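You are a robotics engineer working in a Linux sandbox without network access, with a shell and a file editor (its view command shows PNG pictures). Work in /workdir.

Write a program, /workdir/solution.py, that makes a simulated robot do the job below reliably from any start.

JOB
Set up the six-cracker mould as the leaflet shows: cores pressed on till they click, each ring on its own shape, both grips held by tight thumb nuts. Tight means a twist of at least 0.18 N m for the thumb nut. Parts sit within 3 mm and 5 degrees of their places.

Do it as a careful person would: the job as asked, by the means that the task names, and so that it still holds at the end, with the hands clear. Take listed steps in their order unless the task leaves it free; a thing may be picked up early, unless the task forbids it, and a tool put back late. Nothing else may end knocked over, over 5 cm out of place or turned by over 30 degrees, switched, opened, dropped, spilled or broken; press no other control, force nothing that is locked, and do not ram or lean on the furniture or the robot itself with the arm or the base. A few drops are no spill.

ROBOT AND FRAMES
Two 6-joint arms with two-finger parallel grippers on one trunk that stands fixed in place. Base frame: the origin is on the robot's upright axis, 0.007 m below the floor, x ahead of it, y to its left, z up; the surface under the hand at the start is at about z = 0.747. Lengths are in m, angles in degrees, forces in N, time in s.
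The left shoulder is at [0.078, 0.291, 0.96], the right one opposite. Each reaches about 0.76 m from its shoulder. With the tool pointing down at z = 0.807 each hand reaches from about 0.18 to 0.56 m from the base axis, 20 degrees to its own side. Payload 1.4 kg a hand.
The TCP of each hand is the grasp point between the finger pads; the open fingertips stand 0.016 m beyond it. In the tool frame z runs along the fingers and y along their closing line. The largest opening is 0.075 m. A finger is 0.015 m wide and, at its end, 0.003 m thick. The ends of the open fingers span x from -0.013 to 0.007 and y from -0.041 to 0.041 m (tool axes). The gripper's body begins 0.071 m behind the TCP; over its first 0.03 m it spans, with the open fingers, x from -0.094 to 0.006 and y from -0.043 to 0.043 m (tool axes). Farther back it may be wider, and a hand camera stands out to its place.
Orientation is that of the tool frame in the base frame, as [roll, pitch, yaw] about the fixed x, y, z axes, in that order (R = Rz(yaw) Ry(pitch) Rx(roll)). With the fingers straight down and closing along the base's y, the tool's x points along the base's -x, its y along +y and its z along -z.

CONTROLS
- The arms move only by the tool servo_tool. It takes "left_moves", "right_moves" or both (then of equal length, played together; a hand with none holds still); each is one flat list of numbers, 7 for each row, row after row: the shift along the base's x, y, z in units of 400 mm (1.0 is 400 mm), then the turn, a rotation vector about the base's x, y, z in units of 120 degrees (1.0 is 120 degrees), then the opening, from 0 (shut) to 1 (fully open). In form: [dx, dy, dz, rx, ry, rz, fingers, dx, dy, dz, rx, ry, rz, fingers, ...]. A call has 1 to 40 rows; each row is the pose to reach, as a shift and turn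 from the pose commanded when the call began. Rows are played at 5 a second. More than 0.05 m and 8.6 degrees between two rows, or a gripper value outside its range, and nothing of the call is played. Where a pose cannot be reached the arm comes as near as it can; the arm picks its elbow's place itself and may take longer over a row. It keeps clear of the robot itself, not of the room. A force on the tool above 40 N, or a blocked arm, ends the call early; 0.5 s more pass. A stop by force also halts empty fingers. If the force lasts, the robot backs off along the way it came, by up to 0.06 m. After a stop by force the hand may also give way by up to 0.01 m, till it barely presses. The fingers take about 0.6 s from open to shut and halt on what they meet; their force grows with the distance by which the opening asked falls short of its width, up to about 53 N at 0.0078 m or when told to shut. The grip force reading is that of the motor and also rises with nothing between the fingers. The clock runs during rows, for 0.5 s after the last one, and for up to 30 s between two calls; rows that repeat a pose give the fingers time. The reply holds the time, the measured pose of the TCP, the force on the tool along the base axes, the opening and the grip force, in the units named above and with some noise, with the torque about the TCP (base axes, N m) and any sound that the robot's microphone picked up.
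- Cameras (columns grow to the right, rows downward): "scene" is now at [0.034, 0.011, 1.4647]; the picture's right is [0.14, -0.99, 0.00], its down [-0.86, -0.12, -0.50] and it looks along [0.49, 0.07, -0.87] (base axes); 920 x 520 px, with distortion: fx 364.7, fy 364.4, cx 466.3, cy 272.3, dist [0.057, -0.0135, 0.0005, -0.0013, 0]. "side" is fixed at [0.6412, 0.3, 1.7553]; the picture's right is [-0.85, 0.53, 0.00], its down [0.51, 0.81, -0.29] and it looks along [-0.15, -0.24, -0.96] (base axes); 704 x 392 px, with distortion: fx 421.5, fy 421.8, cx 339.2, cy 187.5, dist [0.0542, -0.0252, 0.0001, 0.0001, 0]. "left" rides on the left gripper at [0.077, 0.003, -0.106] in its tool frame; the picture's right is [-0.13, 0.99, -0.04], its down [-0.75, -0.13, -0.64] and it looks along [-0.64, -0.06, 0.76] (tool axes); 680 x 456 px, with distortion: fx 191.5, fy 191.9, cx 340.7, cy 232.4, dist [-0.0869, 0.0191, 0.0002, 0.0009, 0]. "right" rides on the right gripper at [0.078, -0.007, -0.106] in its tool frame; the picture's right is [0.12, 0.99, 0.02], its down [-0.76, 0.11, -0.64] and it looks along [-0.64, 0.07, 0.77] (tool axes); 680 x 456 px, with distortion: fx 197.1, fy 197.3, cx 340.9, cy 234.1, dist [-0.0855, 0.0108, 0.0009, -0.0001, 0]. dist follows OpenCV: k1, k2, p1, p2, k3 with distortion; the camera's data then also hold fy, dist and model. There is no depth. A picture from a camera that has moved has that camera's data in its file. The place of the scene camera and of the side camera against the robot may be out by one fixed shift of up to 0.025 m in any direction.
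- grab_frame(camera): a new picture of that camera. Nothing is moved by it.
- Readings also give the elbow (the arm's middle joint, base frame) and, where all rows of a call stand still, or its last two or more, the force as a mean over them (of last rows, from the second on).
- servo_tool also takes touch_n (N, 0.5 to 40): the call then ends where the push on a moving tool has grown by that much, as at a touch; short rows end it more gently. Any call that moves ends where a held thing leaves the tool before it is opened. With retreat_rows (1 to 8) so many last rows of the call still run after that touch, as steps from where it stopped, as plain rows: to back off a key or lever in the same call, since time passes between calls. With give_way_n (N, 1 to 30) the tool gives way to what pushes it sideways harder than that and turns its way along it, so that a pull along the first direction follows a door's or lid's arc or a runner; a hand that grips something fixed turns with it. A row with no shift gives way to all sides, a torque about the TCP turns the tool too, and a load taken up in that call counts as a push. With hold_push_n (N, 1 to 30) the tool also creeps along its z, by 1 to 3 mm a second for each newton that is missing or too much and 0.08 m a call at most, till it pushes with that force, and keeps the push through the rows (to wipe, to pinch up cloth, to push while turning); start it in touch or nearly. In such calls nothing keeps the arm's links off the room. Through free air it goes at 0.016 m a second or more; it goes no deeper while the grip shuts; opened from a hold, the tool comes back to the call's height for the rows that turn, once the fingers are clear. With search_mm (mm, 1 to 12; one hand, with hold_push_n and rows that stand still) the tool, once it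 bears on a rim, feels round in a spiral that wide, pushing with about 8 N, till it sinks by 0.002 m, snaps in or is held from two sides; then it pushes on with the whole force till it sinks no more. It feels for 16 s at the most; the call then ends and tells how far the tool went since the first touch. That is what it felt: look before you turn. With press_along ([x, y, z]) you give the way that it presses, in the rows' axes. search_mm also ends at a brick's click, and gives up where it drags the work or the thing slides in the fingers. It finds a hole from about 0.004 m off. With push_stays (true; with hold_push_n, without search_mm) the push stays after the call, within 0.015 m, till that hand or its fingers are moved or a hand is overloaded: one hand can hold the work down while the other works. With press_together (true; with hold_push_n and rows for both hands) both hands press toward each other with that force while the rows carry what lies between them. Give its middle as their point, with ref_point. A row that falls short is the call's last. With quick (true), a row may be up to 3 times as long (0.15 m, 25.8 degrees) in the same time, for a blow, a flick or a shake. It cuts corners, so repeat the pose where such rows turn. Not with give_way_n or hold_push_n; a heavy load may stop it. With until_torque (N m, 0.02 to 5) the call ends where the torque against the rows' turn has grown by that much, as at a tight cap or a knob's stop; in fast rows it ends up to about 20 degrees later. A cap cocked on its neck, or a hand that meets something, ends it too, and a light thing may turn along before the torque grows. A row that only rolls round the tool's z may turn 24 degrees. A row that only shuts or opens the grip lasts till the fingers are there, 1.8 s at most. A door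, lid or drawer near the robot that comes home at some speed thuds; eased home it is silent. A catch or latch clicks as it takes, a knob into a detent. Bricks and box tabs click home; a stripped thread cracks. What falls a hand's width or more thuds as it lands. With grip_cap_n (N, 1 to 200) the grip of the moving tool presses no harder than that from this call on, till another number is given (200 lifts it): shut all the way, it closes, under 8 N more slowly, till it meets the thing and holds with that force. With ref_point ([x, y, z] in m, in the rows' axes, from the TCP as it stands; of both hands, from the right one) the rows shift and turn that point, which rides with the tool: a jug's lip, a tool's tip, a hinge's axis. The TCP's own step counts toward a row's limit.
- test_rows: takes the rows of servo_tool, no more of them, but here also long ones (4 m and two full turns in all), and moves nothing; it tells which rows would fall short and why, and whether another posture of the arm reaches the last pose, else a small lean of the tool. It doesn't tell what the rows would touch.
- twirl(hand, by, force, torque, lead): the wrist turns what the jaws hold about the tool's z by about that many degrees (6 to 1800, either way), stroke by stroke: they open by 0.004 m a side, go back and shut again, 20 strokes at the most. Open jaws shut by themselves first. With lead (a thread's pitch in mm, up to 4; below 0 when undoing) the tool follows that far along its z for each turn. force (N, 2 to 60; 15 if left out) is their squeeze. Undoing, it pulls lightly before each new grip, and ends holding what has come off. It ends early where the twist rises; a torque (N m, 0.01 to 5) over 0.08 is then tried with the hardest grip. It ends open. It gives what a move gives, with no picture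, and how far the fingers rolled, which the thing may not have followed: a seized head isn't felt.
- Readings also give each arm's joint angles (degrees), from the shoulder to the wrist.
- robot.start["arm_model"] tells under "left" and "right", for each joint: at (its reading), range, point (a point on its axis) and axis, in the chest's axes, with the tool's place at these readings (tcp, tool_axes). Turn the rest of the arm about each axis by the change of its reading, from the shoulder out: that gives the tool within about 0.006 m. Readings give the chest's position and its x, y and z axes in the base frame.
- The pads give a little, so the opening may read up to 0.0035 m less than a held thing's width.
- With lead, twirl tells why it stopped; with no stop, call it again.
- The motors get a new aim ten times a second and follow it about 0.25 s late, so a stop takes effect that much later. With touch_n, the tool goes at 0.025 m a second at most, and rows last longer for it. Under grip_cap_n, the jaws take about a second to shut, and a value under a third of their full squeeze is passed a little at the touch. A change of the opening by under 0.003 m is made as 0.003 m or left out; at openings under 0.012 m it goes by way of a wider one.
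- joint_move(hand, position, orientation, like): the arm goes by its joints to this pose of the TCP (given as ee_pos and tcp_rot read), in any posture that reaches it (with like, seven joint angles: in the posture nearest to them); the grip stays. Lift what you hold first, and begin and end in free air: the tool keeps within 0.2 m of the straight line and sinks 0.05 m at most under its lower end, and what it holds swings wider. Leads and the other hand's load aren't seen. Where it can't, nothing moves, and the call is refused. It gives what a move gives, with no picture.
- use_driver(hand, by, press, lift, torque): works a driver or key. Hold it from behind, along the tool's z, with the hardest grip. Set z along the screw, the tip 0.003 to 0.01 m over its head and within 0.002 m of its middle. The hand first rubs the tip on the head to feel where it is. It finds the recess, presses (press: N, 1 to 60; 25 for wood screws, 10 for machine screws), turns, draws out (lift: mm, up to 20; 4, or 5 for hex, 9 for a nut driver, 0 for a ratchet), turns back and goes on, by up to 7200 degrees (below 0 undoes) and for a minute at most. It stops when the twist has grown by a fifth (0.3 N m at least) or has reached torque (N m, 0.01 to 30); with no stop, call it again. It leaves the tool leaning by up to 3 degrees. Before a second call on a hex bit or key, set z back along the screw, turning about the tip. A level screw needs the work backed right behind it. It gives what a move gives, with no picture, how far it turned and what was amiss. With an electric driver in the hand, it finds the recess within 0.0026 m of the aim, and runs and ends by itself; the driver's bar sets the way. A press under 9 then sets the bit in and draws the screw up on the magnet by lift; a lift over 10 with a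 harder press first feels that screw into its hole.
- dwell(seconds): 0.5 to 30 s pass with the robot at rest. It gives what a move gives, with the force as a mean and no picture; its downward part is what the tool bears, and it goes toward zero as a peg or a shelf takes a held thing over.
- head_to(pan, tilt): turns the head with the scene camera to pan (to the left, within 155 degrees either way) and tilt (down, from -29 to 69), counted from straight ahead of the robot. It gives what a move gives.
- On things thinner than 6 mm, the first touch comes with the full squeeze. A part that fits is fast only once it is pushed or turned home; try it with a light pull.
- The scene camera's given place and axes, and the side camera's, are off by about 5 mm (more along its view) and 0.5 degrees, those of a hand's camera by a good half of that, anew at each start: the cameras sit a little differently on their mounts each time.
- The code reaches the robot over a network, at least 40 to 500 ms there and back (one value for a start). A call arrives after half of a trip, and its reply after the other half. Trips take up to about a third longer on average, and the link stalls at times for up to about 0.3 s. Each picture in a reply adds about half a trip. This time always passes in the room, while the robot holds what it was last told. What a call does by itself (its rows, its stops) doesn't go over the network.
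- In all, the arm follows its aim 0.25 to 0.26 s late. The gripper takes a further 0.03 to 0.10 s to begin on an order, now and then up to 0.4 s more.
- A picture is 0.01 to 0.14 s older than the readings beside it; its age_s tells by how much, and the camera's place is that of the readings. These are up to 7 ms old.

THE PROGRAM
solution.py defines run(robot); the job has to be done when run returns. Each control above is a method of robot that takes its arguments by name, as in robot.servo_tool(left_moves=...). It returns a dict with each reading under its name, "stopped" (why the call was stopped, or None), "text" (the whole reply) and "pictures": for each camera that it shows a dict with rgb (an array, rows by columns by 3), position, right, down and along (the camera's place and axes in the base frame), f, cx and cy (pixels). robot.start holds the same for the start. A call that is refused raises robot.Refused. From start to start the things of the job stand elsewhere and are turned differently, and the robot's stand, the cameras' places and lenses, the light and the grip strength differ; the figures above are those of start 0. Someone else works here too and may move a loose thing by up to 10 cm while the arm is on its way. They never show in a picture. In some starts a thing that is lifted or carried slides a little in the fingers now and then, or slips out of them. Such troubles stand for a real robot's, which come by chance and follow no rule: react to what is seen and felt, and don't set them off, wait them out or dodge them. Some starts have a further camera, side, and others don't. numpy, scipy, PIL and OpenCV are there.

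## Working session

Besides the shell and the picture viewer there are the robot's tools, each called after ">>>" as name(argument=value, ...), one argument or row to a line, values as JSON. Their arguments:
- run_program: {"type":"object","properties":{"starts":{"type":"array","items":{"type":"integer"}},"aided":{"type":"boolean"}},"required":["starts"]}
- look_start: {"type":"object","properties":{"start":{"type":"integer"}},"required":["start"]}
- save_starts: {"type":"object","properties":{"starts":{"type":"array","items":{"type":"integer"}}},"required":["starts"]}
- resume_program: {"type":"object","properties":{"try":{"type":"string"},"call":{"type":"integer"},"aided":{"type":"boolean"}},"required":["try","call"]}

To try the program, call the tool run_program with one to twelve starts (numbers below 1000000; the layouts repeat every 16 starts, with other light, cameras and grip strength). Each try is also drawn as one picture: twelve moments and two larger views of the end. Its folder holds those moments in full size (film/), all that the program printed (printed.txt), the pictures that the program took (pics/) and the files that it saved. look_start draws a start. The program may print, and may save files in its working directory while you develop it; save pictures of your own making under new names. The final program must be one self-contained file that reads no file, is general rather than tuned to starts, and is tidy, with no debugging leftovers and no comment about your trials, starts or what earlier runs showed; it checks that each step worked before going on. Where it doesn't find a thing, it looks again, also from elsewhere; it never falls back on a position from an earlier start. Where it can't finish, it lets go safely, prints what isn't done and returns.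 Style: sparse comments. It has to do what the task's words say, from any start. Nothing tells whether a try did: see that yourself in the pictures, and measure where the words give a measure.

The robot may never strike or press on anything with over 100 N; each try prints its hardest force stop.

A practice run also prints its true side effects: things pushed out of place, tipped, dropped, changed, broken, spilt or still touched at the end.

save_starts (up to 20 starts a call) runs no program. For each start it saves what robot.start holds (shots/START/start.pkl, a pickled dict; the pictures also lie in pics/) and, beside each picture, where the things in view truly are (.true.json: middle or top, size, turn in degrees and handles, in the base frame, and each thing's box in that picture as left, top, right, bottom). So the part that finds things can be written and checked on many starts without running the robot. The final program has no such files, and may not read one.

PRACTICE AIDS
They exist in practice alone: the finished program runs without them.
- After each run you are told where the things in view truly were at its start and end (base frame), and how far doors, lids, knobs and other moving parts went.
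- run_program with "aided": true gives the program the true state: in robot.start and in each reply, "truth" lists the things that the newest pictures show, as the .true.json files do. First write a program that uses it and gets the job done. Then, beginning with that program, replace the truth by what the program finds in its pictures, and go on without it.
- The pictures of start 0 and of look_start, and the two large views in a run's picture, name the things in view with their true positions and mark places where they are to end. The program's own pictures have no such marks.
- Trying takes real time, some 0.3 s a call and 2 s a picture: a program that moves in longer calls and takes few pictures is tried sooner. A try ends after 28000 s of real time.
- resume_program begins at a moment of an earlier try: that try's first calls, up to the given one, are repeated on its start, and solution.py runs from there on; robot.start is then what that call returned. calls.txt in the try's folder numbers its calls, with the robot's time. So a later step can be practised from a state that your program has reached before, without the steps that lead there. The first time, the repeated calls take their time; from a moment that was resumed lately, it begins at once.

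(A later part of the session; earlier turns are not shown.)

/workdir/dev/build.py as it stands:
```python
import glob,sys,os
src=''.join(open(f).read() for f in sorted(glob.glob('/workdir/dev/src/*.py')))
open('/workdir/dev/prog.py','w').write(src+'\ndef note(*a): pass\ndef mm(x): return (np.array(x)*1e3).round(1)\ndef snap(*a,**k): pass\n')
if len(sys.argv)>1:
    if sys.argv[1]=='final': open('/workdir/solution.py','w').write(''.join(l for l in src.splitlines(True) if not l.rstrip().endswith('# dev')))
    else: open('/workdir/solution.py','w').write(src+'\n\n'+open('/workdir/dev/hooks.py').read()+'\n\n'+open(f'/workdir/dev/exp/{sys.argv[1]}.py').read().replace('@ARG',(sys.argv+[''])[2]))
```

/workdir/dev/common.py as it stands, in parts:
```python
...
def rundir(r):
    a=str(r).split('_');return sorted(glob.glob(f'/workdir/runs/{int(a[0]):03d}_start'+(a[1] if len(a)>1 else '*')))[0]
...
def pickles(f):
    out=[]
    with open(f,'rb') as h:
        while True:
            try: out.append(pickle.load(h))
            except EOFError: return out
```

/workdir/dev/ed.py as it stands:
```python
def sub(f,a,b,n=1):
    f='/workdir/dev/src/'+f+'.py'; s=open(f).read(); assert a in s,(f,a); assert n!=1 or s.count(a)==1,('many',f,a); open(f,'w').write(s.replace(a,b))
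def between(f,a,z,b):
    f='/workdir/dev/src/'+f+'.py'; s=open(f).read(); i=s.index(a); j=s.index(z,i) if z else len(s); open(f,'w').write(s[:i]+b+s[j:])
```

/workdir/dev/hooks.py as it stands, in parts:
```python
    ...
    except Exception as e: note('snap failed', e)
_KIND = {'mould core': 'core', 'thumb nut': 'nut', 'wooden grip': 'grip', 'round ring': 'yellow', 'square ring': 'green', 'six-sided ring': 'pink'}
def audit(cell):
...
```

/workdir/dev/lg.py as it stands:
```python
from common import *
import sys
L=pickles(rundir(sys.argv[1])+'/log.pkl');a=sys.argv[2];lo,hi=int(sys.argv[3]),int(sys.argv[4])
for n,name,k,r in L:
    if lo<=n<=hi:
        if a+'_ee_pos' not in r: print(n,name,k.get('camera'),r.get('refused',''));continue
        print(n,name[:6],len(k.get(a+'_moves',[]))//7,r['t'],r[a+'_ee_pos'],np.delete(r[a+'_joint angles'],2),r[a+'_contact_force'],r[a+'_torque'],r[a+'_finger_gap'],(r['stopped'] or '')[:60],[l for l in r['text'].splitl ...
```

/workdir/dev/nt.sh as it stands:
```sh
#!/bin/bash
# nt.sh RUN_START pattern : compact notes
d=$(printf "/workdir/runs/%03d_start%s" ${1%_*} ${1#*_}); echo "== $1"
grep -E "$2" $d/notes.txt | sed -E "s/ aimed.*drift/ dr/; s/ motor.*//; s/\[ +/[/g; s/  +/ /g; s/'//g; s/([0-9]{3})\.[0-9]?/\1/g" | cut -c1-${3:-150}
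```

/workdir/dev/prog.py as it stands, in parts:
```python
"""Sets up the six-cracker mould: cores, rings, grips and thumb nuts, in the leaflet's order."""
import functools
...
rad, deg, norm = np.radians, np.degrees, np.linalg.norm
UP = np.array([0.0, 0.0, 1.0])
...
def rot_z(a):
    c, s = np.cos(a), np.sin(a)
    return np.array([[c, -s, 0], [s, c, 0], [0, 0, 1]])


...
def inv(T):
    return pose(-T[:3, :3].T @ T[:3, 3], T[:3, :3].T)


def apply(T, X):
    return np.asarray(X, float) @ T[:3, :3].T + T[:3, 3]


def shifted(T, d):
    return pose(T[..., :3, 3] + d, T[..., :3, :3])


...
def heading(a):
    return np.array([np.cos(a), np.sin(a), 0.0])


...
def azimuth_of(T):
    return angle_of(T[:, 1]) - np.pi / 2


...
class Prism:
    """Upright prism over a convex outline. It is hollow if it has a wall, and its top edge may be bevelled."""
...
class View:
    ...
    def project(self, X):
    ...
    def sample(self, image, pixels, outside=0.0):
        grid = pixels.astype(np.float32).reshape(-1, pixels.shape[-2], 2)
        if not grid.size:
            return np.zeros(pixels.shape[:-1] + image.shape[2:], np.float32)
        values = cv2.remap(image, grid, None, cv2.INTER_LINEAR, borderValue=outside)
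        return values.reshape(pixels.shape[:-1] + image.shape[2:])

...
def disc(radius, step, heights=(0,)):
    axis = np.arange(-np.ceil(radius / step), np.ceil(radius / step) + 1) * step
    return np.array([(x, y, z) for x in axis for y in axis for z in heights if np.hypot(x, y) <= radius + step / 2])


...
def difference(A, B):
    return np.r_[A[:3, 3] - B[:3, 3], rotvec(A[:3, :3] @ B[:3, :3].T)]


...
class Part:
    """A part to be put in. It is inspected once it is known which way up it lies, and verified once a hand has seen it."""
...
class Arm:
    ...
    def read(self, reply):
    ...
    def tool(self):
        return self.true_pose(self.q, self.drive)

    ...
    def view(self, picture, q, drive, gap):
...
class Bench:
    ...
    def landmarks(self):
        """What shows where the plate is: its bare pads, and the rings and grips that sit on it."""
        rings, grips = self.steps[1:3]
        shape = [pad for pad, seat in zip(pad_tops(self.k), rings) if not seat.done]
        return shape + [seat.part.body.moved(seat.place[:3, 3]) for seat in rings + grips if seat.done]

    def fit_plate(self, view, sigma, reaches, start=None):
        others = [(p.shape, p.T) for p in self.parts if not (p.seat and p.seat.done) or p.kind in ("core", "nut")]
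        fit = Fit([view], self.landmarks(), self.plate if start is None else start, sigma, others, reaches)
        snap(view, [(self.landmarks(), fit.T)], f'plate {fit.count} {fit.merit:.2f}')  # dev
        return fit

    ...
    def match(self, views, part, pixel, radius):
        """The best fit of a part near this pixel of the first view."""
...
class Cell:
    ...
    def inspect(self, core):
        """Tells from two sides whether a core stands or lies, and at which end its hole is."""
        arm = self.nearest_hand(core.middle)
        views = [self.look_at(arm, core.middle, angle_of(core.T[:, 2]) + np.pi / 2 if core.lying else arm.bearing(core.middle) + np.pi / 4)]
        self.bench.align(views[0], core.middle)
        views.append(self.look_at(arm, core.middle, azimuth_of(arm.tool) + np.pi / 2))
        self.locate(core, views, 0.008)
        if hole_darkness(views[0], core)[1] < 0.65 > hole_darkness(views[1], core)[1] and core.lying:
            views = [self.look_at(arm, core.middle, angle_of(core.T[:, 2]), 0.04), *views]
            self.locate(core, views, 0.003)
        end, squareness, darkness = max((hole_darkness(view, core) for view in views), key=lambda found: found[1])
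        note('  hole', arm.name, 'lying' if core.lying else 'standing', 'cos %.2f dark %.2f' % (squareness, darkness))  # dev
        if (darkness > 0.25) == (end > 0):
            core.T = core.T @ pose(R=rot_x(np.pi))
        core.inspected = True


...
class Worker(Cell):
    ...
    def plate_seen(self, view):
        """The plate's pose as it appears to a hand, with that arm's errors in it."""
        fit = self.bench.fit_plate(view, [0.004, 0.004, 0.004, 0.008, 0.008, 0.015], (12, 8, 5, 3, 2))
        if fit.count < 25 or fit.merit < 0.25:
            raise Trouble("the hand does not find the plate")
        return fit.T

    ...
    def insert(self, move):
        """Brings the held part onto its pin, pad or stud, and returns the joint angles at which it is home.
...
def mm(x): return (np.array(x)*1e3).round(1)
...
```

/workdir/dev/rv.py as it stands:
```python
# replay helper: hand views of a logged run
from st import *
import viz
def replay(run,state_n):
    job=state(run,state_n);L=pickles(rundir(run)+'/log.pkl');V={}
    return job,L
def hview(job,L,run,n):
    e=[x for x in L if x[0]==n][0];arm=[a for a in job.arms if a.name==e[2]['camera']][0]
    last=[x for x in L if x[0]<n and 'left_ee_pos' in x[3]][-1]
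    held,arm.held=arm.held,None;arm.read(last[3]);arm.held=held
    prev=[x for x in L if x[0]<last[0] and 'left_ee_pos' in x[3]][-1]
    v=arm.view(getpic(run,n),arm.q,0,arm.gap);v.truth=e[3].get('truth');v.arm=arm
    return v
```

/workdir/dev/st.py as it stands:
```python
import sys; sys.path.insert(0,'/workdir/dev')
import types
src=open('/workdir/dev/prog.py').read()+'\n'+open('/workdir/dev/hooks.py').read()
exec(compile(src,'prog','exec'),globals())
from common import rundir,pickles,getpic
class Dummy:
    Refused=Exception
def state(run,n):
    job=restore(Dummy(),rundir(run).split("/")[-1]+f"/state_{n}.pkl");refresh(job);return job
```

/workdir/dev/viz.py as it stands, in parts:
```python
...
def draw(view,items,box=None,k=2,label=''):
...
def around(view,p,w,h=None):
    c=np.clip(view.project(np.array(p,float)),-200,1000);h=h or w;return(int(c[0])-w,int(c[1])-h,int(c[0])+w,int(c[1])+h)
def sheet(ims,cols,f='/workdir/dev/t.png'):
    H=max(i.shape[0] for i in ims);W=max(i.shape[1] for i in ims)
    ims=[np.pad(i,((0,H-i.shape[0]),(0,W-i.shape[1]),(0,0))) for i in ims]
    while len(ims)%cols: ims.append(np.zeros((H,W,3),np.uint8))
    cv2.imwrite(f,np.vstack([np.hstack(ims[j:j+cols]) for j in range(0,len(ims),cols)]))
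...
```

View /workdir/dev/t.png

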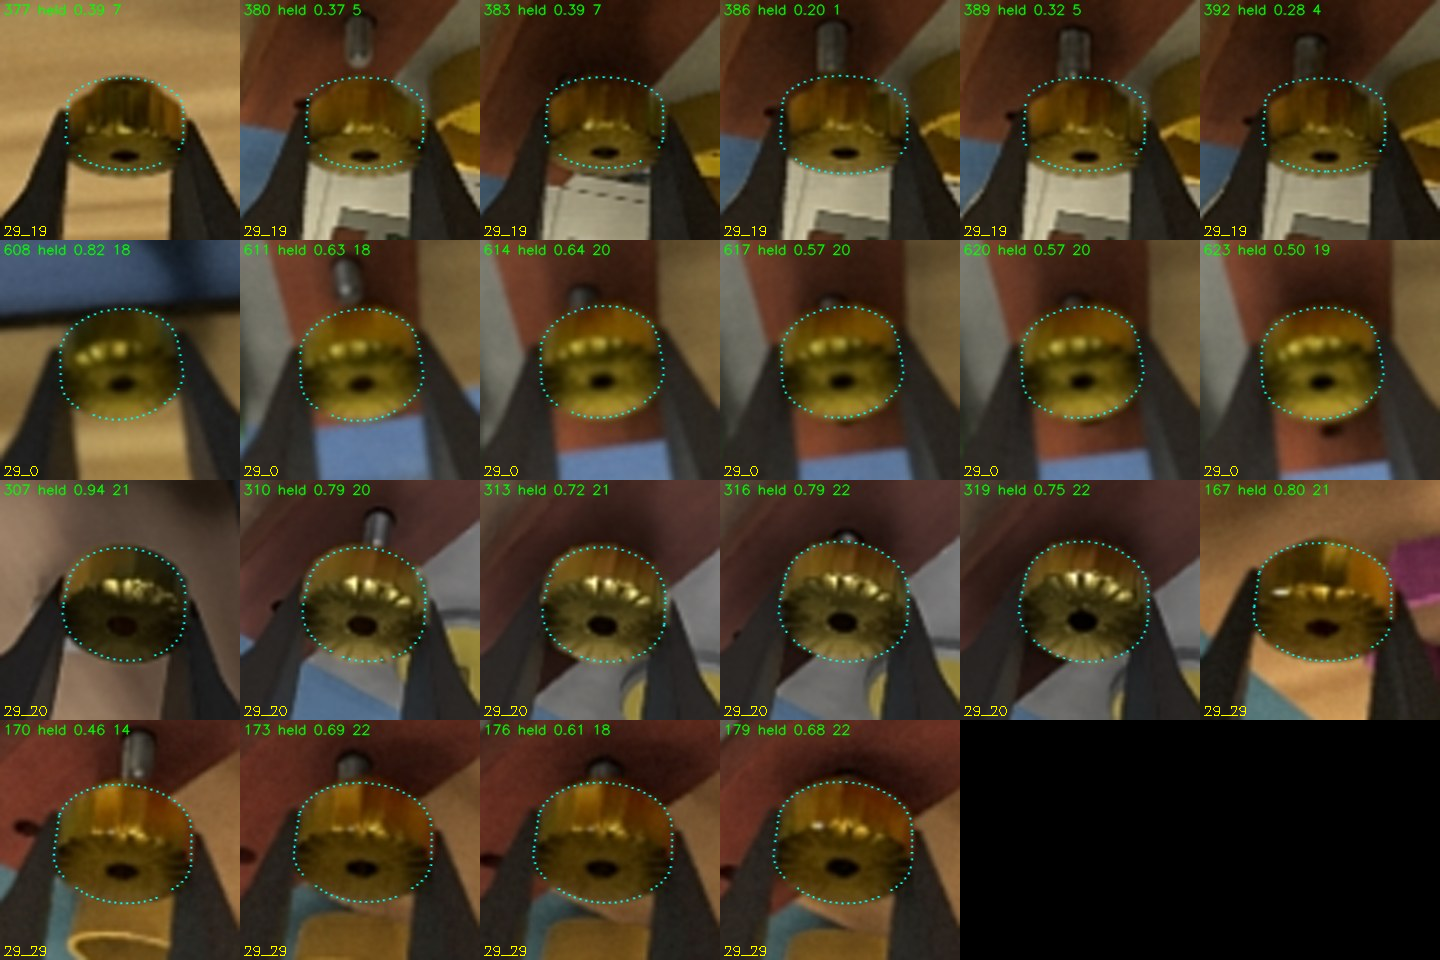

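```bash
cd /workdir && python3 - <<'E'
import sys; sys.path.insert(0,'dev')
from ed import *
between('c_parts','def hole_darkness','def find_plate','''def darkest_spot(view, T, spots, inner, outer):
    """The spot at which circles of the inner radii are darkest against those of the outer ones, and by what share."""
    circle = np.array([heading(a) for a in rad(np.arange(0, 360, 20))])
    hole, rim = (np.log(view.sample(view.rgb, view.project(apply(T, spots[:, None] + np.vstack([r * circle for r in radii]))))[..., 1] + 5)
                 for radii in (inner, outer))
    depth = np.minimum(rim, np.percentile(rim, 30, axis=1, keepdims=True)).mean(1) - hole.mean(1)
    return spots[depth.argmax()], 1 - np.exp(-depth.max())


def hole_darkness(view, core):
    """Which end of a core the camera sees, how squarely, and how much darker than its rim the middle of that end is."""
    eye, r = apply(inv(core.T), view.eye), core.half_width
    end = np.sign(eye[2])
    darkness = darkest_spot(view, core.T, disc(0.003, 0.0007, [end * core.half_height]), (0.1 * r, 0.22 * r), (0.65 * r,))[1]
    return end, (abs(eye[2]) - core.half_height) / norm(eye), darkness


def find_bore(view, nut, T):
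    """A nut's pose, shifted across the line of sight to where its bore shows."""
    spot, darkness = darkest_spot(view, T, disc(0.006, 0.0005, [nut.half_height]), (0.001, 0.002), (0.0055,))
    spots = apply(T, disc(0.005, 0.0003) + spot)
    light = view.sample(view.rgb, view.project(spots))[:, 1]
    dark, bright = np.percentile(light, (10, 65))
    sight = np.average(spots, 0, np.clip(0.7 - (light - dark) / (bright - dark + 1), 1e-6, 0.4)) - view.eye
    mouth = apply(T, nut.half_height * UP) - view.eye
    return shifted(T, sight * norm(mouth) / norm(sight) - mouth), darkness


''')
E
python3 dev/build.py; cat > dev/b1.py <<'E'
from rv import *
import re
ims=[]
for run in ('29_19','29_0','29_20','29_29','29_16'):
    txt=open(rundir(run)+'/notes.txt').read().split('\n');sn=None;job=None
    for l in txt:
        if l.startswith('STATE'): sn=int(l.split()[1]);job=None
        m=re.match(r'\s+peck (\d+) nut \[(.*?)\]',l)
        if not m: continue
        if job is None: job,L=replay(run,sn)
        n=int(m[1]);off=np.array(m[2].split(),float)/1e3
        v=hview(job,L,run,n);B=job.bench
        plate=job.plate_seen(v);seat=min(B.steps[3],key=lambda s:norm((plate@s.place)[:3,3]-v.tool[:3,3]))
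        A=rot_z(azimuth_of(v.tool));T=shifted(plate@seat.place,A@off);nut=Part('nut',B.k,T)
        T2,dk=find_bore(v,nut,T);mouth=apply(inv(plate),apply(T2,nut.half_height*UP));eye=apply(inv(plate),v.eye)
        P=plate[:3,:3].T@A;ax=seat.place[:3,3]*[1,1,0];mo=(mouth-ax)@P;ey=(eye-ax)@P;s=(ey-mo)/(ey-mo)[2]
        z0=mo[2]-mo[0]/s[0];at=lambda z:mm(mo+s*(z*B.k-mo[2]))[:2]
        tr=min([t for t in v.truth if t['name']=='thumb nut'],key=lambda t:norm(T[:3,3]-t['centre']));g=min([t for t in v.truth if t['name']=='wooden grip'],key=lambda t:norm(T[:3,3]-t['centre']))
        print(run,n,mm(off),'dark %.2f'%dk,'z on axis %.1f'%(z0/B.k*1e3),'at 39:',at(.039),'slope %.2f'%s[0],'truth',mm((np.array(tr['centre'])-g['centre'])@A),tr['tilt'])
        im=viz.draw(v,[([Prism('yellow',24,.0065,nut.half_height,nut.half_height)],T2)],viz.around(v,T[:3,3],36),3,f'{run} {n}');ims.append(im)
viz.sheet(ims[:28],7)
E
python3 dev/b1.py
```

```text
29_19 260 [ 0.4 -0.4  1.2] dark 0.83 z on axis 34.4 at 39: [-5.3  0.2] slope -1.26 truth [ 0.  0. 21.] 0
29_19 263 [-0.5 -0.5 10.6] dark 0.82 z on axis 43.6 at 39: [ 5.2 -1.3] slope -1.24 truth [ 4.1 -0.4 26. ] 0
29_19 266 [-2.6 -1.9  5.4] dark 0.83 z on axis 36.5 at 39: [-2.9 -2. ] slope -1.25 truth [-3.8 -1.6 26. ] 0
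29_19 269 [0.9 1.5 5.8] dark 0.83 z on axis 39.9 at 39: [1.  1.3] slope -1.25 truth [-0.3  2.  26. ] 0
29_19 272 [1.3 1.5 5.6] dark 0.82 z on axis 40.0 at 39: [1.1 1.3] slope -1.22 truth [-0.3  2.  26. ] 0
29_19 275 [ 1.2 -0.4  0.6] dark 0.82 z on axis 34.4 at 39: [-5.1  0.1] slope -1.19 truth [ 0.  0. 21.] 0
29_19 383 [-4.9  6.3 -1. ] dark 0.72 z on axis 31.3 at 39: [-15.2   5.7] slope -2.14 truth [-5.9  6.7 21. ] 1
29_19 386 [0.2 2.9 8.2] dark 0.77 z on axis 43.2 at 39: [8.8 4.1] slope -2.27 truth [ 8.2  4.3 26. ] 1
29_19 389 [4.2 3.  5.1] dark 0.78 z on axis 42.6 at 39: [7.7 3.9] slope -2.33 truth [ 6.9  3.7 26. ] 1
29_19 392 [0.4 3.4 5.6] dark 0.75 z on axis 41.3 at 39: [5.  4.4] slope -2.33 truth [ 3.7  3.9 26. ] 1
29_0 614 [0.8 2.2 6.9] dark 0.71 z on axis 40.3 at 39: [1.5 1.9] slope -1.18 truth [ 1.5  2.4 27. ] 0
29_0 617 [-1.3  0.5  5.9] dark 0.71 z on axis 37.4 at 39: [-1.8  0.3] slope -1.16 truth [-2.2  0.6 27. ] 0
29_0 620 [-0.6 -0.2  5.8] dark 0.71 z on axis 37.9 at 39: [-1.2 -0.5] slope -1.13 truth [-1.2  0.8 27. ] 1
29_0 623 [ 1.1 -0.3  0.6] dark 0.73 z on axis 34.0 at 39: [-5.4 -0.4] slope -1.13 truth [ 1.   0.2 21. ] 0
29_20 148 [0.5 2.1 5. ] dark 0.86 z on axis 38.5 at 39: [-0.7  1.9] slope -1.52 truth [-0.2  1.  29. ] 1
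29_20 151 [-0.   1.6  5.9] dark 0.87 z on axis 39.1 at 39: [0.2 1.2] slope -1.52 truth [ 0.7  1.2 29. ] 1
29_20 154 [-0.1 -0.  -0.2] dark 0.87 z on axis 32.9 at 39: [-9.   0.2] slope -1.50 truth [ 0.2 -1.  23. ] 0
29_20 313 [-2.   3.   1.1] dark 0.83 z on axis 32.4 at 39: [-6.8  3.1] slope -1.04 truth [-6.4  3.  29. ] 3
29_20 316 [-1.2  1.7  5.9] dark 0.81 z on axis 37.6 at 39: [-1.4  1.9] slope -1.02 truth [-0.4  2.2 29. ] 3
29_20 319 [ 0.3  0.3 -0.1] dark 0.86 z on axis 32.5 at 39: [-6.6  0.1] slope -1.02 truth [ 1.2  0.7 23. ] 0
29_29 173 [-0.3  3.3  5.8] dark 0.81 z on axis 38.8 at 39: [-0.4  3.2] slope -1.44 truth [-1.4  4.  30. ] 3
29_29 176 [-2.   0.5  6.4] dark 0.79 z on axis 38.2 at 39: [-1.2  0.5] slope -1.41 truth [-2.7  1.3 30. ] 3
29_29 179 [ 1.1 -0.   0.4] dark 0.83 z on axis 34.2 at 39: [-7.  -0.9] slope -1.40 truth [ 0.4  0.9 24. ] 0
29_16 317 [0.8 0.3 1.2] dark 0.73 z on axis 34.5 at 39: [-4.7  0.5] slope -1.07 truth [ 1.   0.2 21. ] 0
29_16 320 [-3.3  0.7  5.8] dark 0.73 z on axis 34.7 at 39: [-4.3  0.3] slope -1.03 truth [ 1.   0.2 21. ] 0
29_16 323 [-3.1  0.6  5.6] dark 0.70 z on axis 34.7 at 39: [-4.3  0.3] slope -1.03 truth [ 1.   0.2 21. ] 0
29_16 326 [-3.2  0.7  5.8] dark 0.76 z on axis 34.9 at 39: [-4.2  0.4] slope -1.05 truth [ 1.   0.2 21. ] 0
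29_16 329 [ 0.9  0.6 11.2] dark 0.74 z on axis 44.3 at 39: [ 5.6 -0.2] slope -1.09 truth [ 5.1  0.1 27. ] 1
29_16 332 [1.6 0.3 0.5] dark 0.77 z on axis 34.4 at 39: [-4.9  0.5] slope -1.11 truth [ 1.   0.2 21. ] 0
```

View /workdir/dev/t.png

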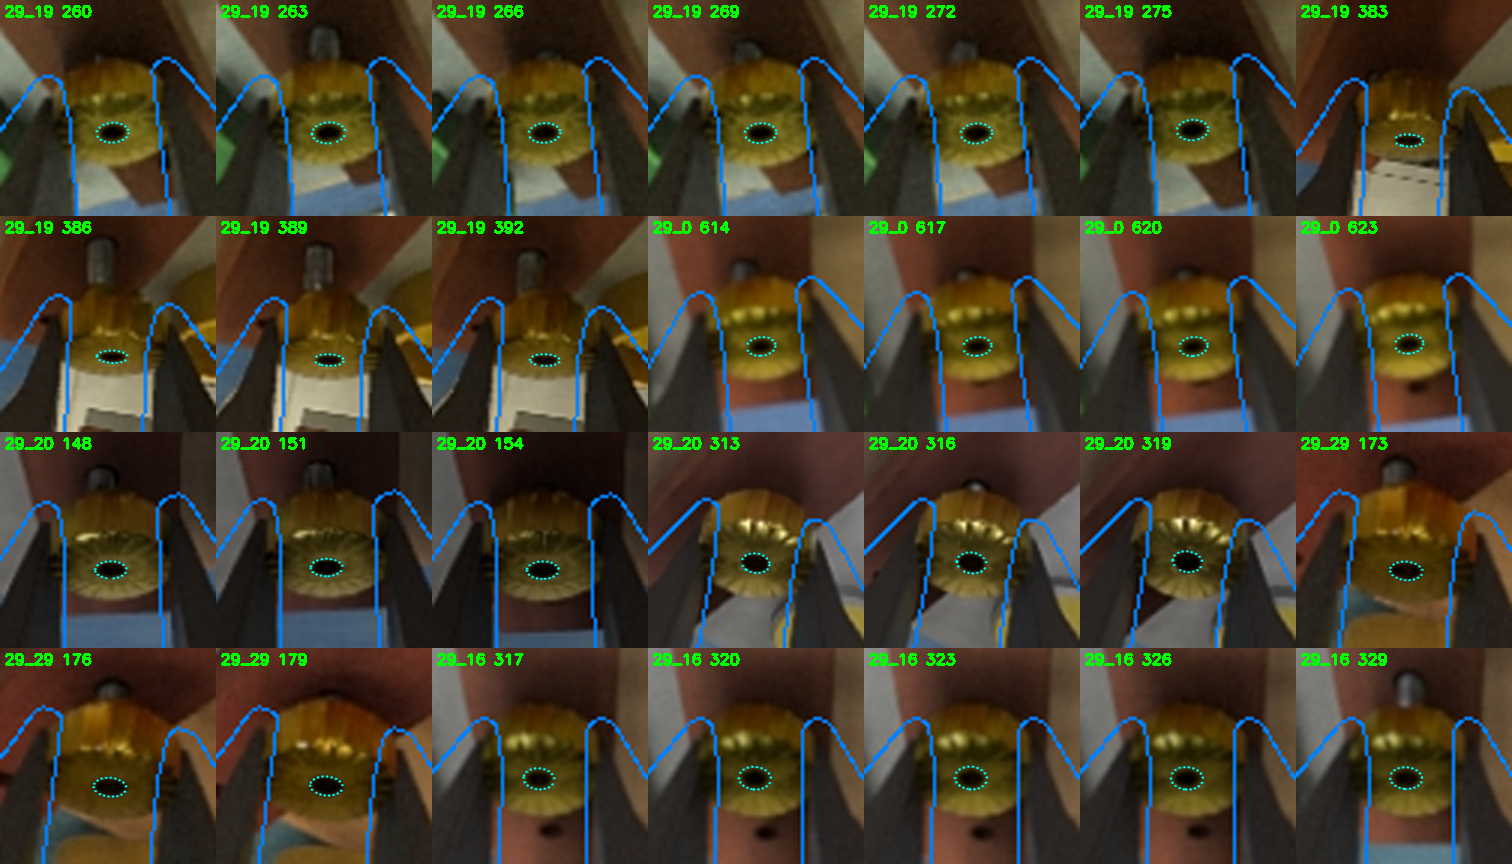

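```bash
cd /workdir && cat > dev/b2.py <<'E'
from rv import *
ims=[]
for run,sn,n in (('29_19',247,257),('29_0',601,611),('29_20',132,145),('29_20',297,310),('29_29',160,170),('29_16',304,314)):
    import glob
    sn=max(s for s in [int(f.split('_')[-1][:-4]) for f in glob.glob(rundir(run)+'/state_*')] if s<n)
    job,L=replay(run,sn);B=job.bench;v=hview(job,L,run,n)
    T=L[0][3]['truth'];print(run,'k %.3f'%B.k,{t['name'][-4:]:t['size'] for t in T if t['tilt']==0})
    fit=B.fit_plate(v,[0.004,0.004,0.004,0.008,0.008,0.015],(12,8,5,3,2));plate=fit.T
    seat=min(B.steps[3],key=lambda s:norm((plate@s.place)[:3,3]-v.tool[:3,3]))
    print('   ',mm(difference(plate,B.plate)),'swell %.2f'%fit.swell,fit.count,'%.2f'%fit.merit)
    stud=[Prism('white',12,.0052,B.k*.014,B.k*.025,centre=seat.place[:2,3])]
    ims.append(viz.draw(v,[(B.landmarks(),plate),(stud,plate,(0,0,255))],viz.around(v,(plate@seat.place)[:3,3]-.012*UP,83),3,f'{run} {n}'))
viz.sheet(ims,3)
E
python3 dev/b2.py
```

```text
29_19 k 0.924 {'ring': [0.048, 0.048, 0.018], 'grip': [0.12, 0.033, 0.018], 'core': [0.017, 0.017, 0.024], ' nut': [0.024, 0.024, 0.014]}
    [ 0.1 -0.3 -1.8  1.2  0.3 -0. ] swell -0.21 336 0.54
29_0 k 0.966 {'ring': [0.05, 0.05, 0.019], 'grip': [0.125, 0.035, 0.019], 'core': [0.017, 0.017, 0.025], ' nut': [0.025, 0.025, 0.014]}
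    [-1.   0.  -1.2  2.7 -4.  -2.9] swell -0.30 265 0.47
29_20 k 0.990 {'ring': [0.053, 0.062, 0.02], 'grip': [0.128, 0.036, 0.02], 'core': [0.018, 0.018, 0.026], ' nut': [0.026, 0.026, 0.015]}
    [-1.  -0.5 -1.2  7.1 -0.5 -0.5] swell 0.03 309 0.91
29_20 k 0.990 {'ring': [0.053, 0.062, 0.02], 'grip': [0.128, 0.036, 0.02], 'core': [0.018, 0.018, 0.026], ' nut': [0.026, 0.026, 0.015]}
    [-1.4  0.5 -0.3 -5.5  1.1  1.1] swell 0.02 252 0.87
29_29 k 1.042 {'ring': [0.054, 0.054, 0.021], 'grip': [0.135, 0.037, 0.021], 'core': [0.019, 0.019, 0.027], ' nut': [0.027, 0.027, 0.016]}
    [ 0.4  3.4 -0.5  1.8  3.3 -0.7] swell 0.24 172 0.76
29_16 k 0.964 {'ring': [0.05, 0.05, 0.019], 'grip': [0.125, 0.035, 0.019], 'core': [0.017, 0.017, 0.025], ' nut': [0.025, 0.025, 0.014]}
    [-0.5 -0.  -2.1  0.9 -4.4 -1. ] swell -0.51 304 0.45
```

View /workdir/dev/t.png

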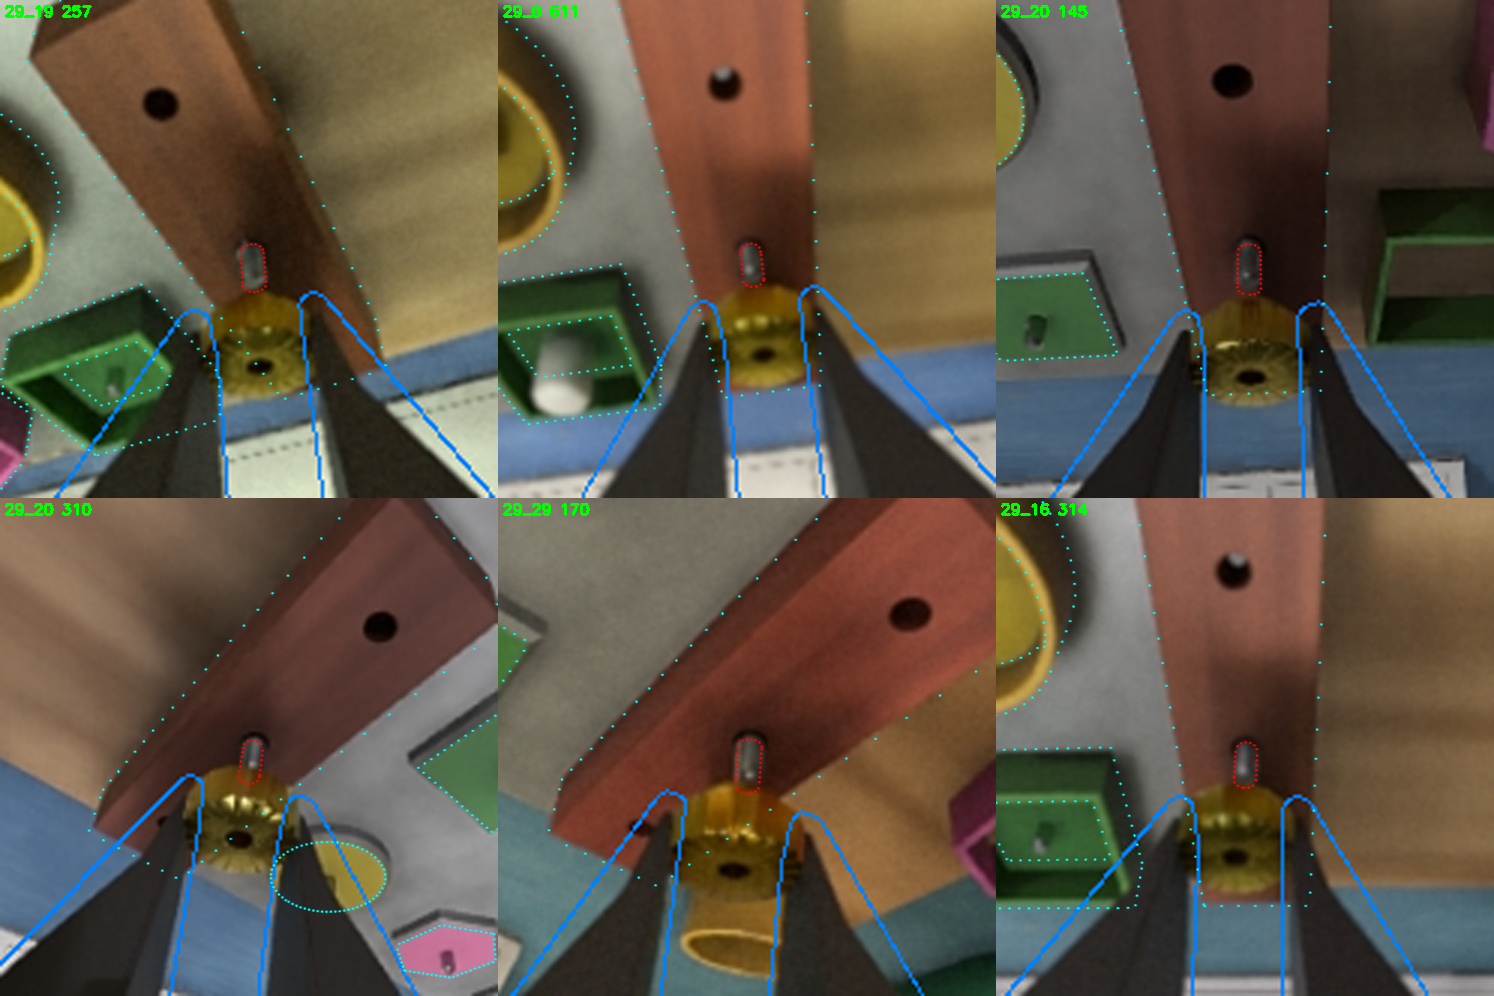

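```bash
cd /workdir && for s in 29_20 29_19; do dev/nt.sh $s 'tighten|  grip|stroke|twists' 130 | head -36; done; grep -h TROUBLE runs/029_*/notes.txt | cut -d' ' -f3- | sort | uniq -c
```

```text
== 29_20
tighten left nut left 10.0 [63. -91.]
 grip 165 [0.5 -0.1 -3.4] 24.4 twist -0.06
 stroke 166 154 [-0.5 -5.4 -2.9] twist 0.01 None
 grip 170 [-0.2 -0.8 1.3] 24.4 twist -0.01
 stroke 171 301 [0.1 -1.2 1.1] twist 0.1 None
 grip 175 [-0.1 -0.6 2. ] 24.4 twist -0.02
 stroke 176 448 [0.2 -1.3 1.3] twist 0.03 None
 grip 180 [-0.4 -1. 1.9] 24.6 twist -0.05
 stroke 181 602 [-0.7 -2.7 1. ] twist 0.1 None
 grip 185 [0.1 -0.3 2.9] 24.6 twist -0.02
 stroke 186 749 [-0.4 -2.4 2.2] twist 0.05 None
 grip 190 [-0.8 -1.4 -0.9] 24.4 twist -0.07
 stroke 191 896 [-0.3 -1.8 -1.4] twist 0.12 None
 grip 195 [-0.2 -0. 5.9] 24.1 twist 0.03
 stroke 196 1043 [-0.3 -3.2 5.6] twist 0.09 None
 grip 200 [-0. -0.6 1.7] 24.1 twist 0.02
 stroke 201 1043 [-0.2 -0.8 1. ] twist -0.08 stopped in row 4 (left hand): the torque grew by the amount asked; the commanded pose
 twists [0.05 0.08 0.09 0.1 -0.02 0.07 0.09 0.05 0.07 0.07 0.06 0.05 0.1 0.09 0.01 0.08 0.1 0.08 0.07 0.09 0.07 0.04 0.06 0.08] []
 grip 234 [-0.2 0.6 0.7] 24.6 twist -0.01
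 stroke 235 1043 [-0.4 -0.9 0.8] twist -0.04 stopped in row 3 (left hand): the torque grew by the amount asked; the commanded pose
 twists [0.07 0.09 0.12 0.12 0.07 0.07 0.12 0.09 0.09 0.07 0.06 0.07 0.07 0.1 0.02 0.1 0.08 0.07 0.08 0.05 0.08 0.06 0.07 0.08] []
 grip 268 [-1. -0.5 2.8] 24.1 twist -0.06
 stroke 269 1190 [-0.6 -2.2 2.4] twist 0.11 None
 grip 273 [-0.5 -0. 8.3] 24.2 twist 0.0
 stroke 274 1337 [-0.6 -2.1 7.1] twist 0.09 None
 grip 278 [-0.5 -0.1 4.2] 24.2 twist -0.06
 stroke 279 1491 [-0.4 -1.6 3.2] twist 0.1 None
 grip 283 [-0.6 -0.2 0.8] 24.3 twist -0.08
 stroke 284 1624 [-0.4 -2.2 0.2] twist 0.0 stopped in row 22 (left hand): the torque grew by the amount asked; the commanded pose 
 twists [0.37] []
tighten right nut right 10.0 [101 -53.]
 grip 330 [0.9 0.3 -3.4] 24.7 twist 0.0
 stroke 331 154 [2.7 -5.2 -3.7] twist 0.07 None
 grip 335 [1. 0.7 1.2] 24.3 twist -0.01
 stroke 336 301 [2.8 -4.1 1.3] twist 0.1 None
== 29_19
tighten left nut left 15.0 [65. -89.]
 grip 286 [0.8 -1.4 -3. ] 23.1 twist -0.04
 stroke 287 154 [0.1 -3.9 -4.1] twist 0.1 None
 grip 291 [0.2 -2. -4.7] 23.1 twist 0.0
 stroke 292 301 [-0.4 -1.6 -5.6] twist 0.08 None
 grip 296 [0.1 -0.8 -1.4] 22.8 twist 0.06
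 stroke 297 448 [-0.1 -2. -2.9] twist 0.02 None
 grip 301 [-0.3 -2.2 -4.7] 22.5 twist 0.02
 stroke 302 595 [-0.2 -1.5 -5.7] twist 0.08 None
 grip 306 [-0.3 -1.7 -4.6] 22.5 twist -0.03
 stroke 307 749 [-0.1 -2. -5.2] twist 0.03 None
 grip 311 [-0.7 -1.4 -5. ] 22.8 twist -0.01
 stroke 312 903 [0.7 -1.9 -5. ] twist 0.11 None
 grip 316 [-0.5 -3.2 -3.4] 22.5 twist -0.07
 stroke 317 1057 [-0. -1.7 -4.4] twist 0.05 None
 grip 321 [-0.5 -1.6 -1.1] 22.8 twist 0.03
 stroke 322 1211 [0.6 -2.6 -2.2] twist 0.05 None
 grip 326 [-0. -2.8 -1.7] 22.8 twist -0.04
 stroke 327 1365 [0.1 -2.2 -3.3] twist 0.06 None
 grip 331 [0.2 -2. -1.8] 22.8 twist -0.05
 stroke 332 1519 [-0.5 -1.5 -3.6] twist 0.08 None
 grip 336 [0.5 -3. -3.6] 22.8 twist -0.04
 stroke 337 1673 [0.4 -2.9 -5. ] twist 0.04 None
 grip 341 [0.4 -2.2 -1.1] 22.8 twist -0.01
 stroke 342 1820 [0.1 -1.7 -2.3] twist 0.07 None
 grip 346 [-0.2 -2.1 -3. ] 22.8 twist 0.02
 stroke 347 1974 [1.2 -3.1 -3.6] twist 0.03 None
 grip 351 [0.9 -2.8 -3.4] 22.8 twist 0.0
 stroke 352 2051 [-1.8 1.5 -4.7] twist -0.05 stopped in row 14 (left hand): the torque grew by the amount asked; the commanded pos
 twists [0.33 0.35 0.4 ] []
      1 a core is not where it was seen ['advance', 'deliver', 'take', 'locate']
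      8 a pose is out of reach ['advance', 'tighten', 'land', 'solve']
      2 a yellow is not where it was seen ['advance', 'deliver', 'take', 'locate']
      1 the fingers did not close on a green ['advance', 'deliver', 'take']
      8 the hand does not get to a grip ['advance', 'deliver', 'take']
      1 the left grip does not go on ['advance', 'deliver', 'put_in', 'insert']
      1 the near left yellow ring does not go on ['advance', 'deliver', 'put_in', 'insert']
      2 there is no room to take a core ['advance', 'deliver', 'take', 'regrasp']
      9 there is no room to take the plate ['advance', 'draw_plate', 'slide_plate']
```

```bash
cd /workdir && python3 dev/lg.py 29_20 left 186 200 | cut -c1-140; python3 dev/lg.py 29_20 left 269 284 | cut -c1-140; python3 - <<'E'
import sys; sys.path.insert(0,'/workdir/dev')
from common import *
L={e[0]:e for e in pickles(rundir('29_20')+'/log.pkl')}
for n in (194,201,284): print(n,[l for l in L[n][3]['text'].splitlines() if not l.startswith(('left_','right_','chest','head','t:'))])
E
```

```text
186 servo_ 23 321.3 [0.5613, 0.1918, 0.8172] [ 15.   69.2  32.8  76.5  84.3 -72.8] [-7.0, 2.1, 1.0] [0.07, -0.02, 0.05] 0.0246  []
187 servo_ 2 322.5 [0.562, 0.191, 0.8177] [ 15.1  69.7  31.9  76.9  84.4 -72.7] [-1.3, 0.9, 0.0] [-0.03, -0.2, -0.07] 0.0246  []
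188 servo_ 3 324.1 [0.5615, 0.1918, 0.8166] [ 15.   69.4  32.7  76.5  84.3 -72.7] [-0.7, 0.7, -0.8] [-0.03, -0.02, 0.0] 0.0396  []
189 servo_ 24 329.6 [0.5631, 0.193, 0.8121] [ 12.   68.4  35.2  75.  104.7  77.5] [5.7, -2.1, -0.2] [-0.06, 0.05, -0.05] 0.0396  []
190 servo_ 3 331.5 [0.5638, 0.1926, 0.812] [ 12.1  68.6  34.8  75.1 104.7  77.7] [-5.7, 0.5, -0.2] [0.03, -0.07, -0.07] 0.0244  []
191 servo_ 23 338.1 [0.5614, 0.1925, 0.8141] [ 15.1  68.5  34.9  74.8  84.8 -72.8] [10.7, -3.4, 1.6] [0.12, 0.26, 0.12] 0.0244  []
192 servo_ 2 339.3 [0.5616, 0.1934, 0.8137] [ 15.   68.8  34.5  75.1  84.8 -72.7] [-11.1, 4.3, -1.1] [0.06, 0.03, 0.01] 0.0244  []
193 servo_ 3 340.8 [0.5618, 0.1931, 0.814] [ 15.   68.7  34.7  75.   84.8 -72.7] [-1.2, 0.9, -1.0] [0.03, -0.01, -0.03] 0.0394  []
194 servo_ 24 346.4 [0.5645, 0.1935, 0.8201] [ 12.   69.   32.2  77.3 104.8  77.8] [-6.4, 1.3, -1.1] [-0.05, 0.0, -0.1] 0.0394  []
195 servo_ 3 348.1 [0.5645, 0.1939, 0.8192] [ 12.   67.9  34.5  75.7 104.9  77.9] [3.0, -1.5, 1.1] [0.09, 0.13, 0.03] 0.0241  []
196 servo_ 23 355.4 [0.5615, 0.1914, 0.8207] [ 15.1  69.2  32.1  77.1  84.5 -72.7] [0.1, 0.1, 2.7] [0.01, 0.12, 0.09] 0.0241  []
197 servo_ 2 356.6 [0.5618, 0.1914, 0.821] [ 15.1  69.9  30.7  78.   84.4 -72.6] [-8.2, 1.3, -2.3] [0.01, -0.18, 0.0] 0.0241  []
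198 servo_ 3 358.1 [0.5619, 0.1916, 0.8212] [ 15.   69.8  30.9  77.8  84.4 -72.6] [-1.9, 1.1, 0.0] [0.0, 0.0, 0.02] 0.04  []
199 servo_ 24 363.8 [0.5639, 0.1922, 0.8148] [ 12.1  68.4  34.5  75.5 104.6  77.6] [6.9, -1.2, -0.1] [-0.06, 0.02, -0.03] 0.04  []
200 servo_ 3 365.6 [0.5646, 0.1934, 0.8146] [ 12.   68.9  33.6  76.  104.7  77.9] [1.8, -0.5, -0.4] [-0.02, -0.13, 0.02] 0.0241  []
269 servo_ 23 467.6 [0.5611, 0.192, 0.8179] [ 15.   67.8  35.5  74.8  84.5 -72.8] [8.7, -2.7, 1.9] [0.03, 0.3, 0.11] 0.0241  []
270 servo_ 2 468.9 [0.5612, 0.1925, 0.818] [ 15.   67.6  35.9  74.5  84.4 -72.7] [11.1, -2.3, 1.8] [0.08, 0.31, -0.07] 0.0241  []
271 servo_ 3 470.5 [0.5595, 0.1928, 0.8146] [ 15.   67.5  36.9  73.9  84.5 -72.7] [3.5, -1.5, 0.9] [0.01, 0.03, -0.01] 0.04  []
272 servo_ 24 476.0 [0.5645, 0.1933, 0.8199] [ 12.   68.4  33.3  76.5 104.8  77.6] [-8.8, 1.9, -0.5] [-0.02, -0.03, -0.09] 0.04  []
273 servo_ 3 477.8 [0.5642, 0.1939, 0.8213] [ 12.   68.3  33.2  76.8 104.8  77.7] [1.1, -0.5, 2.2] [0.04, 0.14, 0.0] 0.0242  []
274 servo_ 23 485.1 [0.5612, 0.1921, 0.8225] [ 15.1  68.3  33.5  76.4  84.5 -72.7] [-3.2, 1.4, 2.6] [0.03, 0.06, 0.09] 0.0241  []
275 servo_ 2 486.3 [0.5615, 0.1925, 0.823] [ 15.   68.1  33.8  76.2  84.6 -72.7] [5.4, -2.1, 2.3] [0.0, 0.01, 0.01] 0.0241  []
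276 servo_ 3 487.8 [0.5615, 0.1925, 0.823] [ 15.   68.2  33.6  76.3  84.5 -72.7] [1.0, 0.1, -0.1] [0.02, 0.01, 0.0] 0.04  []
277 servo_ 24 493.4 [0.5627, 0.1939, 0.8154] [ 12.   68.8  33.6  76.4 104.7  77.7] [-8.5, 2.5, -1.2] [-0.04, -0.01, -0.01] 0.04  []
278 servo_ 3 495.3 [0.5642, 0.1938, 0.8172] [ 12.   68.4  34.1  75.9 104.7  77.7] [-3.9, 1.0, -0.6] [0.05, -0.12, -0.06] 0.0242  []
279 servo_ 23 501.8 [0.5613, 0.1926, 0.8186] [ 15.   68.   34.9  75.3  84.4 -73.1] [-1.7, 0.2, -0.8] [0.05, 0.05, 0.1] 0.0241  []
280 servo_ 2 502.9 [0.5612, 0.1921, 0.8187] [ 15.1  67.3  36.3  74.3  84.5 -72.9] [-3.1, 0.2, 1.4] [-0.07, 0.12, -0.01] 0.0241  []
281 servo_ 3 504.5 [0.5609, 0.1927, 0.8195] [ 15.   67.6  35.5  75.   84.4 -72.9] [-4.2, 1.1, -0.2] [0.04, -0.02, -0.01] 0.04  []
282 servo_ 24 510.0 [0.5636, 0.1939, 0.8136] [ 12.   68.1  35.5  74.9 104.9  77.6] [9.2, -3.6, -0.2] [0.0, 0.06, -0.02] 0.04  []
283 servo_ 3 511.8 [0.5641, 0.1938, 0.8137] [ 12.   68.5  34.6  75.4 104.7  77.8] [-4.0, 1.4, 0.3] [-0.01, -0.15, -0.08] 0.0243  []
284 servo_ 23 518.1 [0.5614, 0.1919, 0.8153] [ 14.8  68.9  33.8  72.9  85.6 -55.7] [2.9, -0.6, 1.8] [-0.03, 0.28, 0.0] 0.0241 stopped in row
194 ["left joints allow a turn about the tool's z of: [10.0, -30.0]"]
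201 ["left joints allow a turn about the tool's z of: [10.0, -40.0]", 'stopped in row 4 (left hand): the torque grew by the amount asked; the commanded pose is now the measured one']
284 ["left joints allow a turn about the tool's z of: [60.0, -10.0]", 'stopped in row 22 (left hand): the torque grew by the amount asked; the commanded pose is now the measured one']
```

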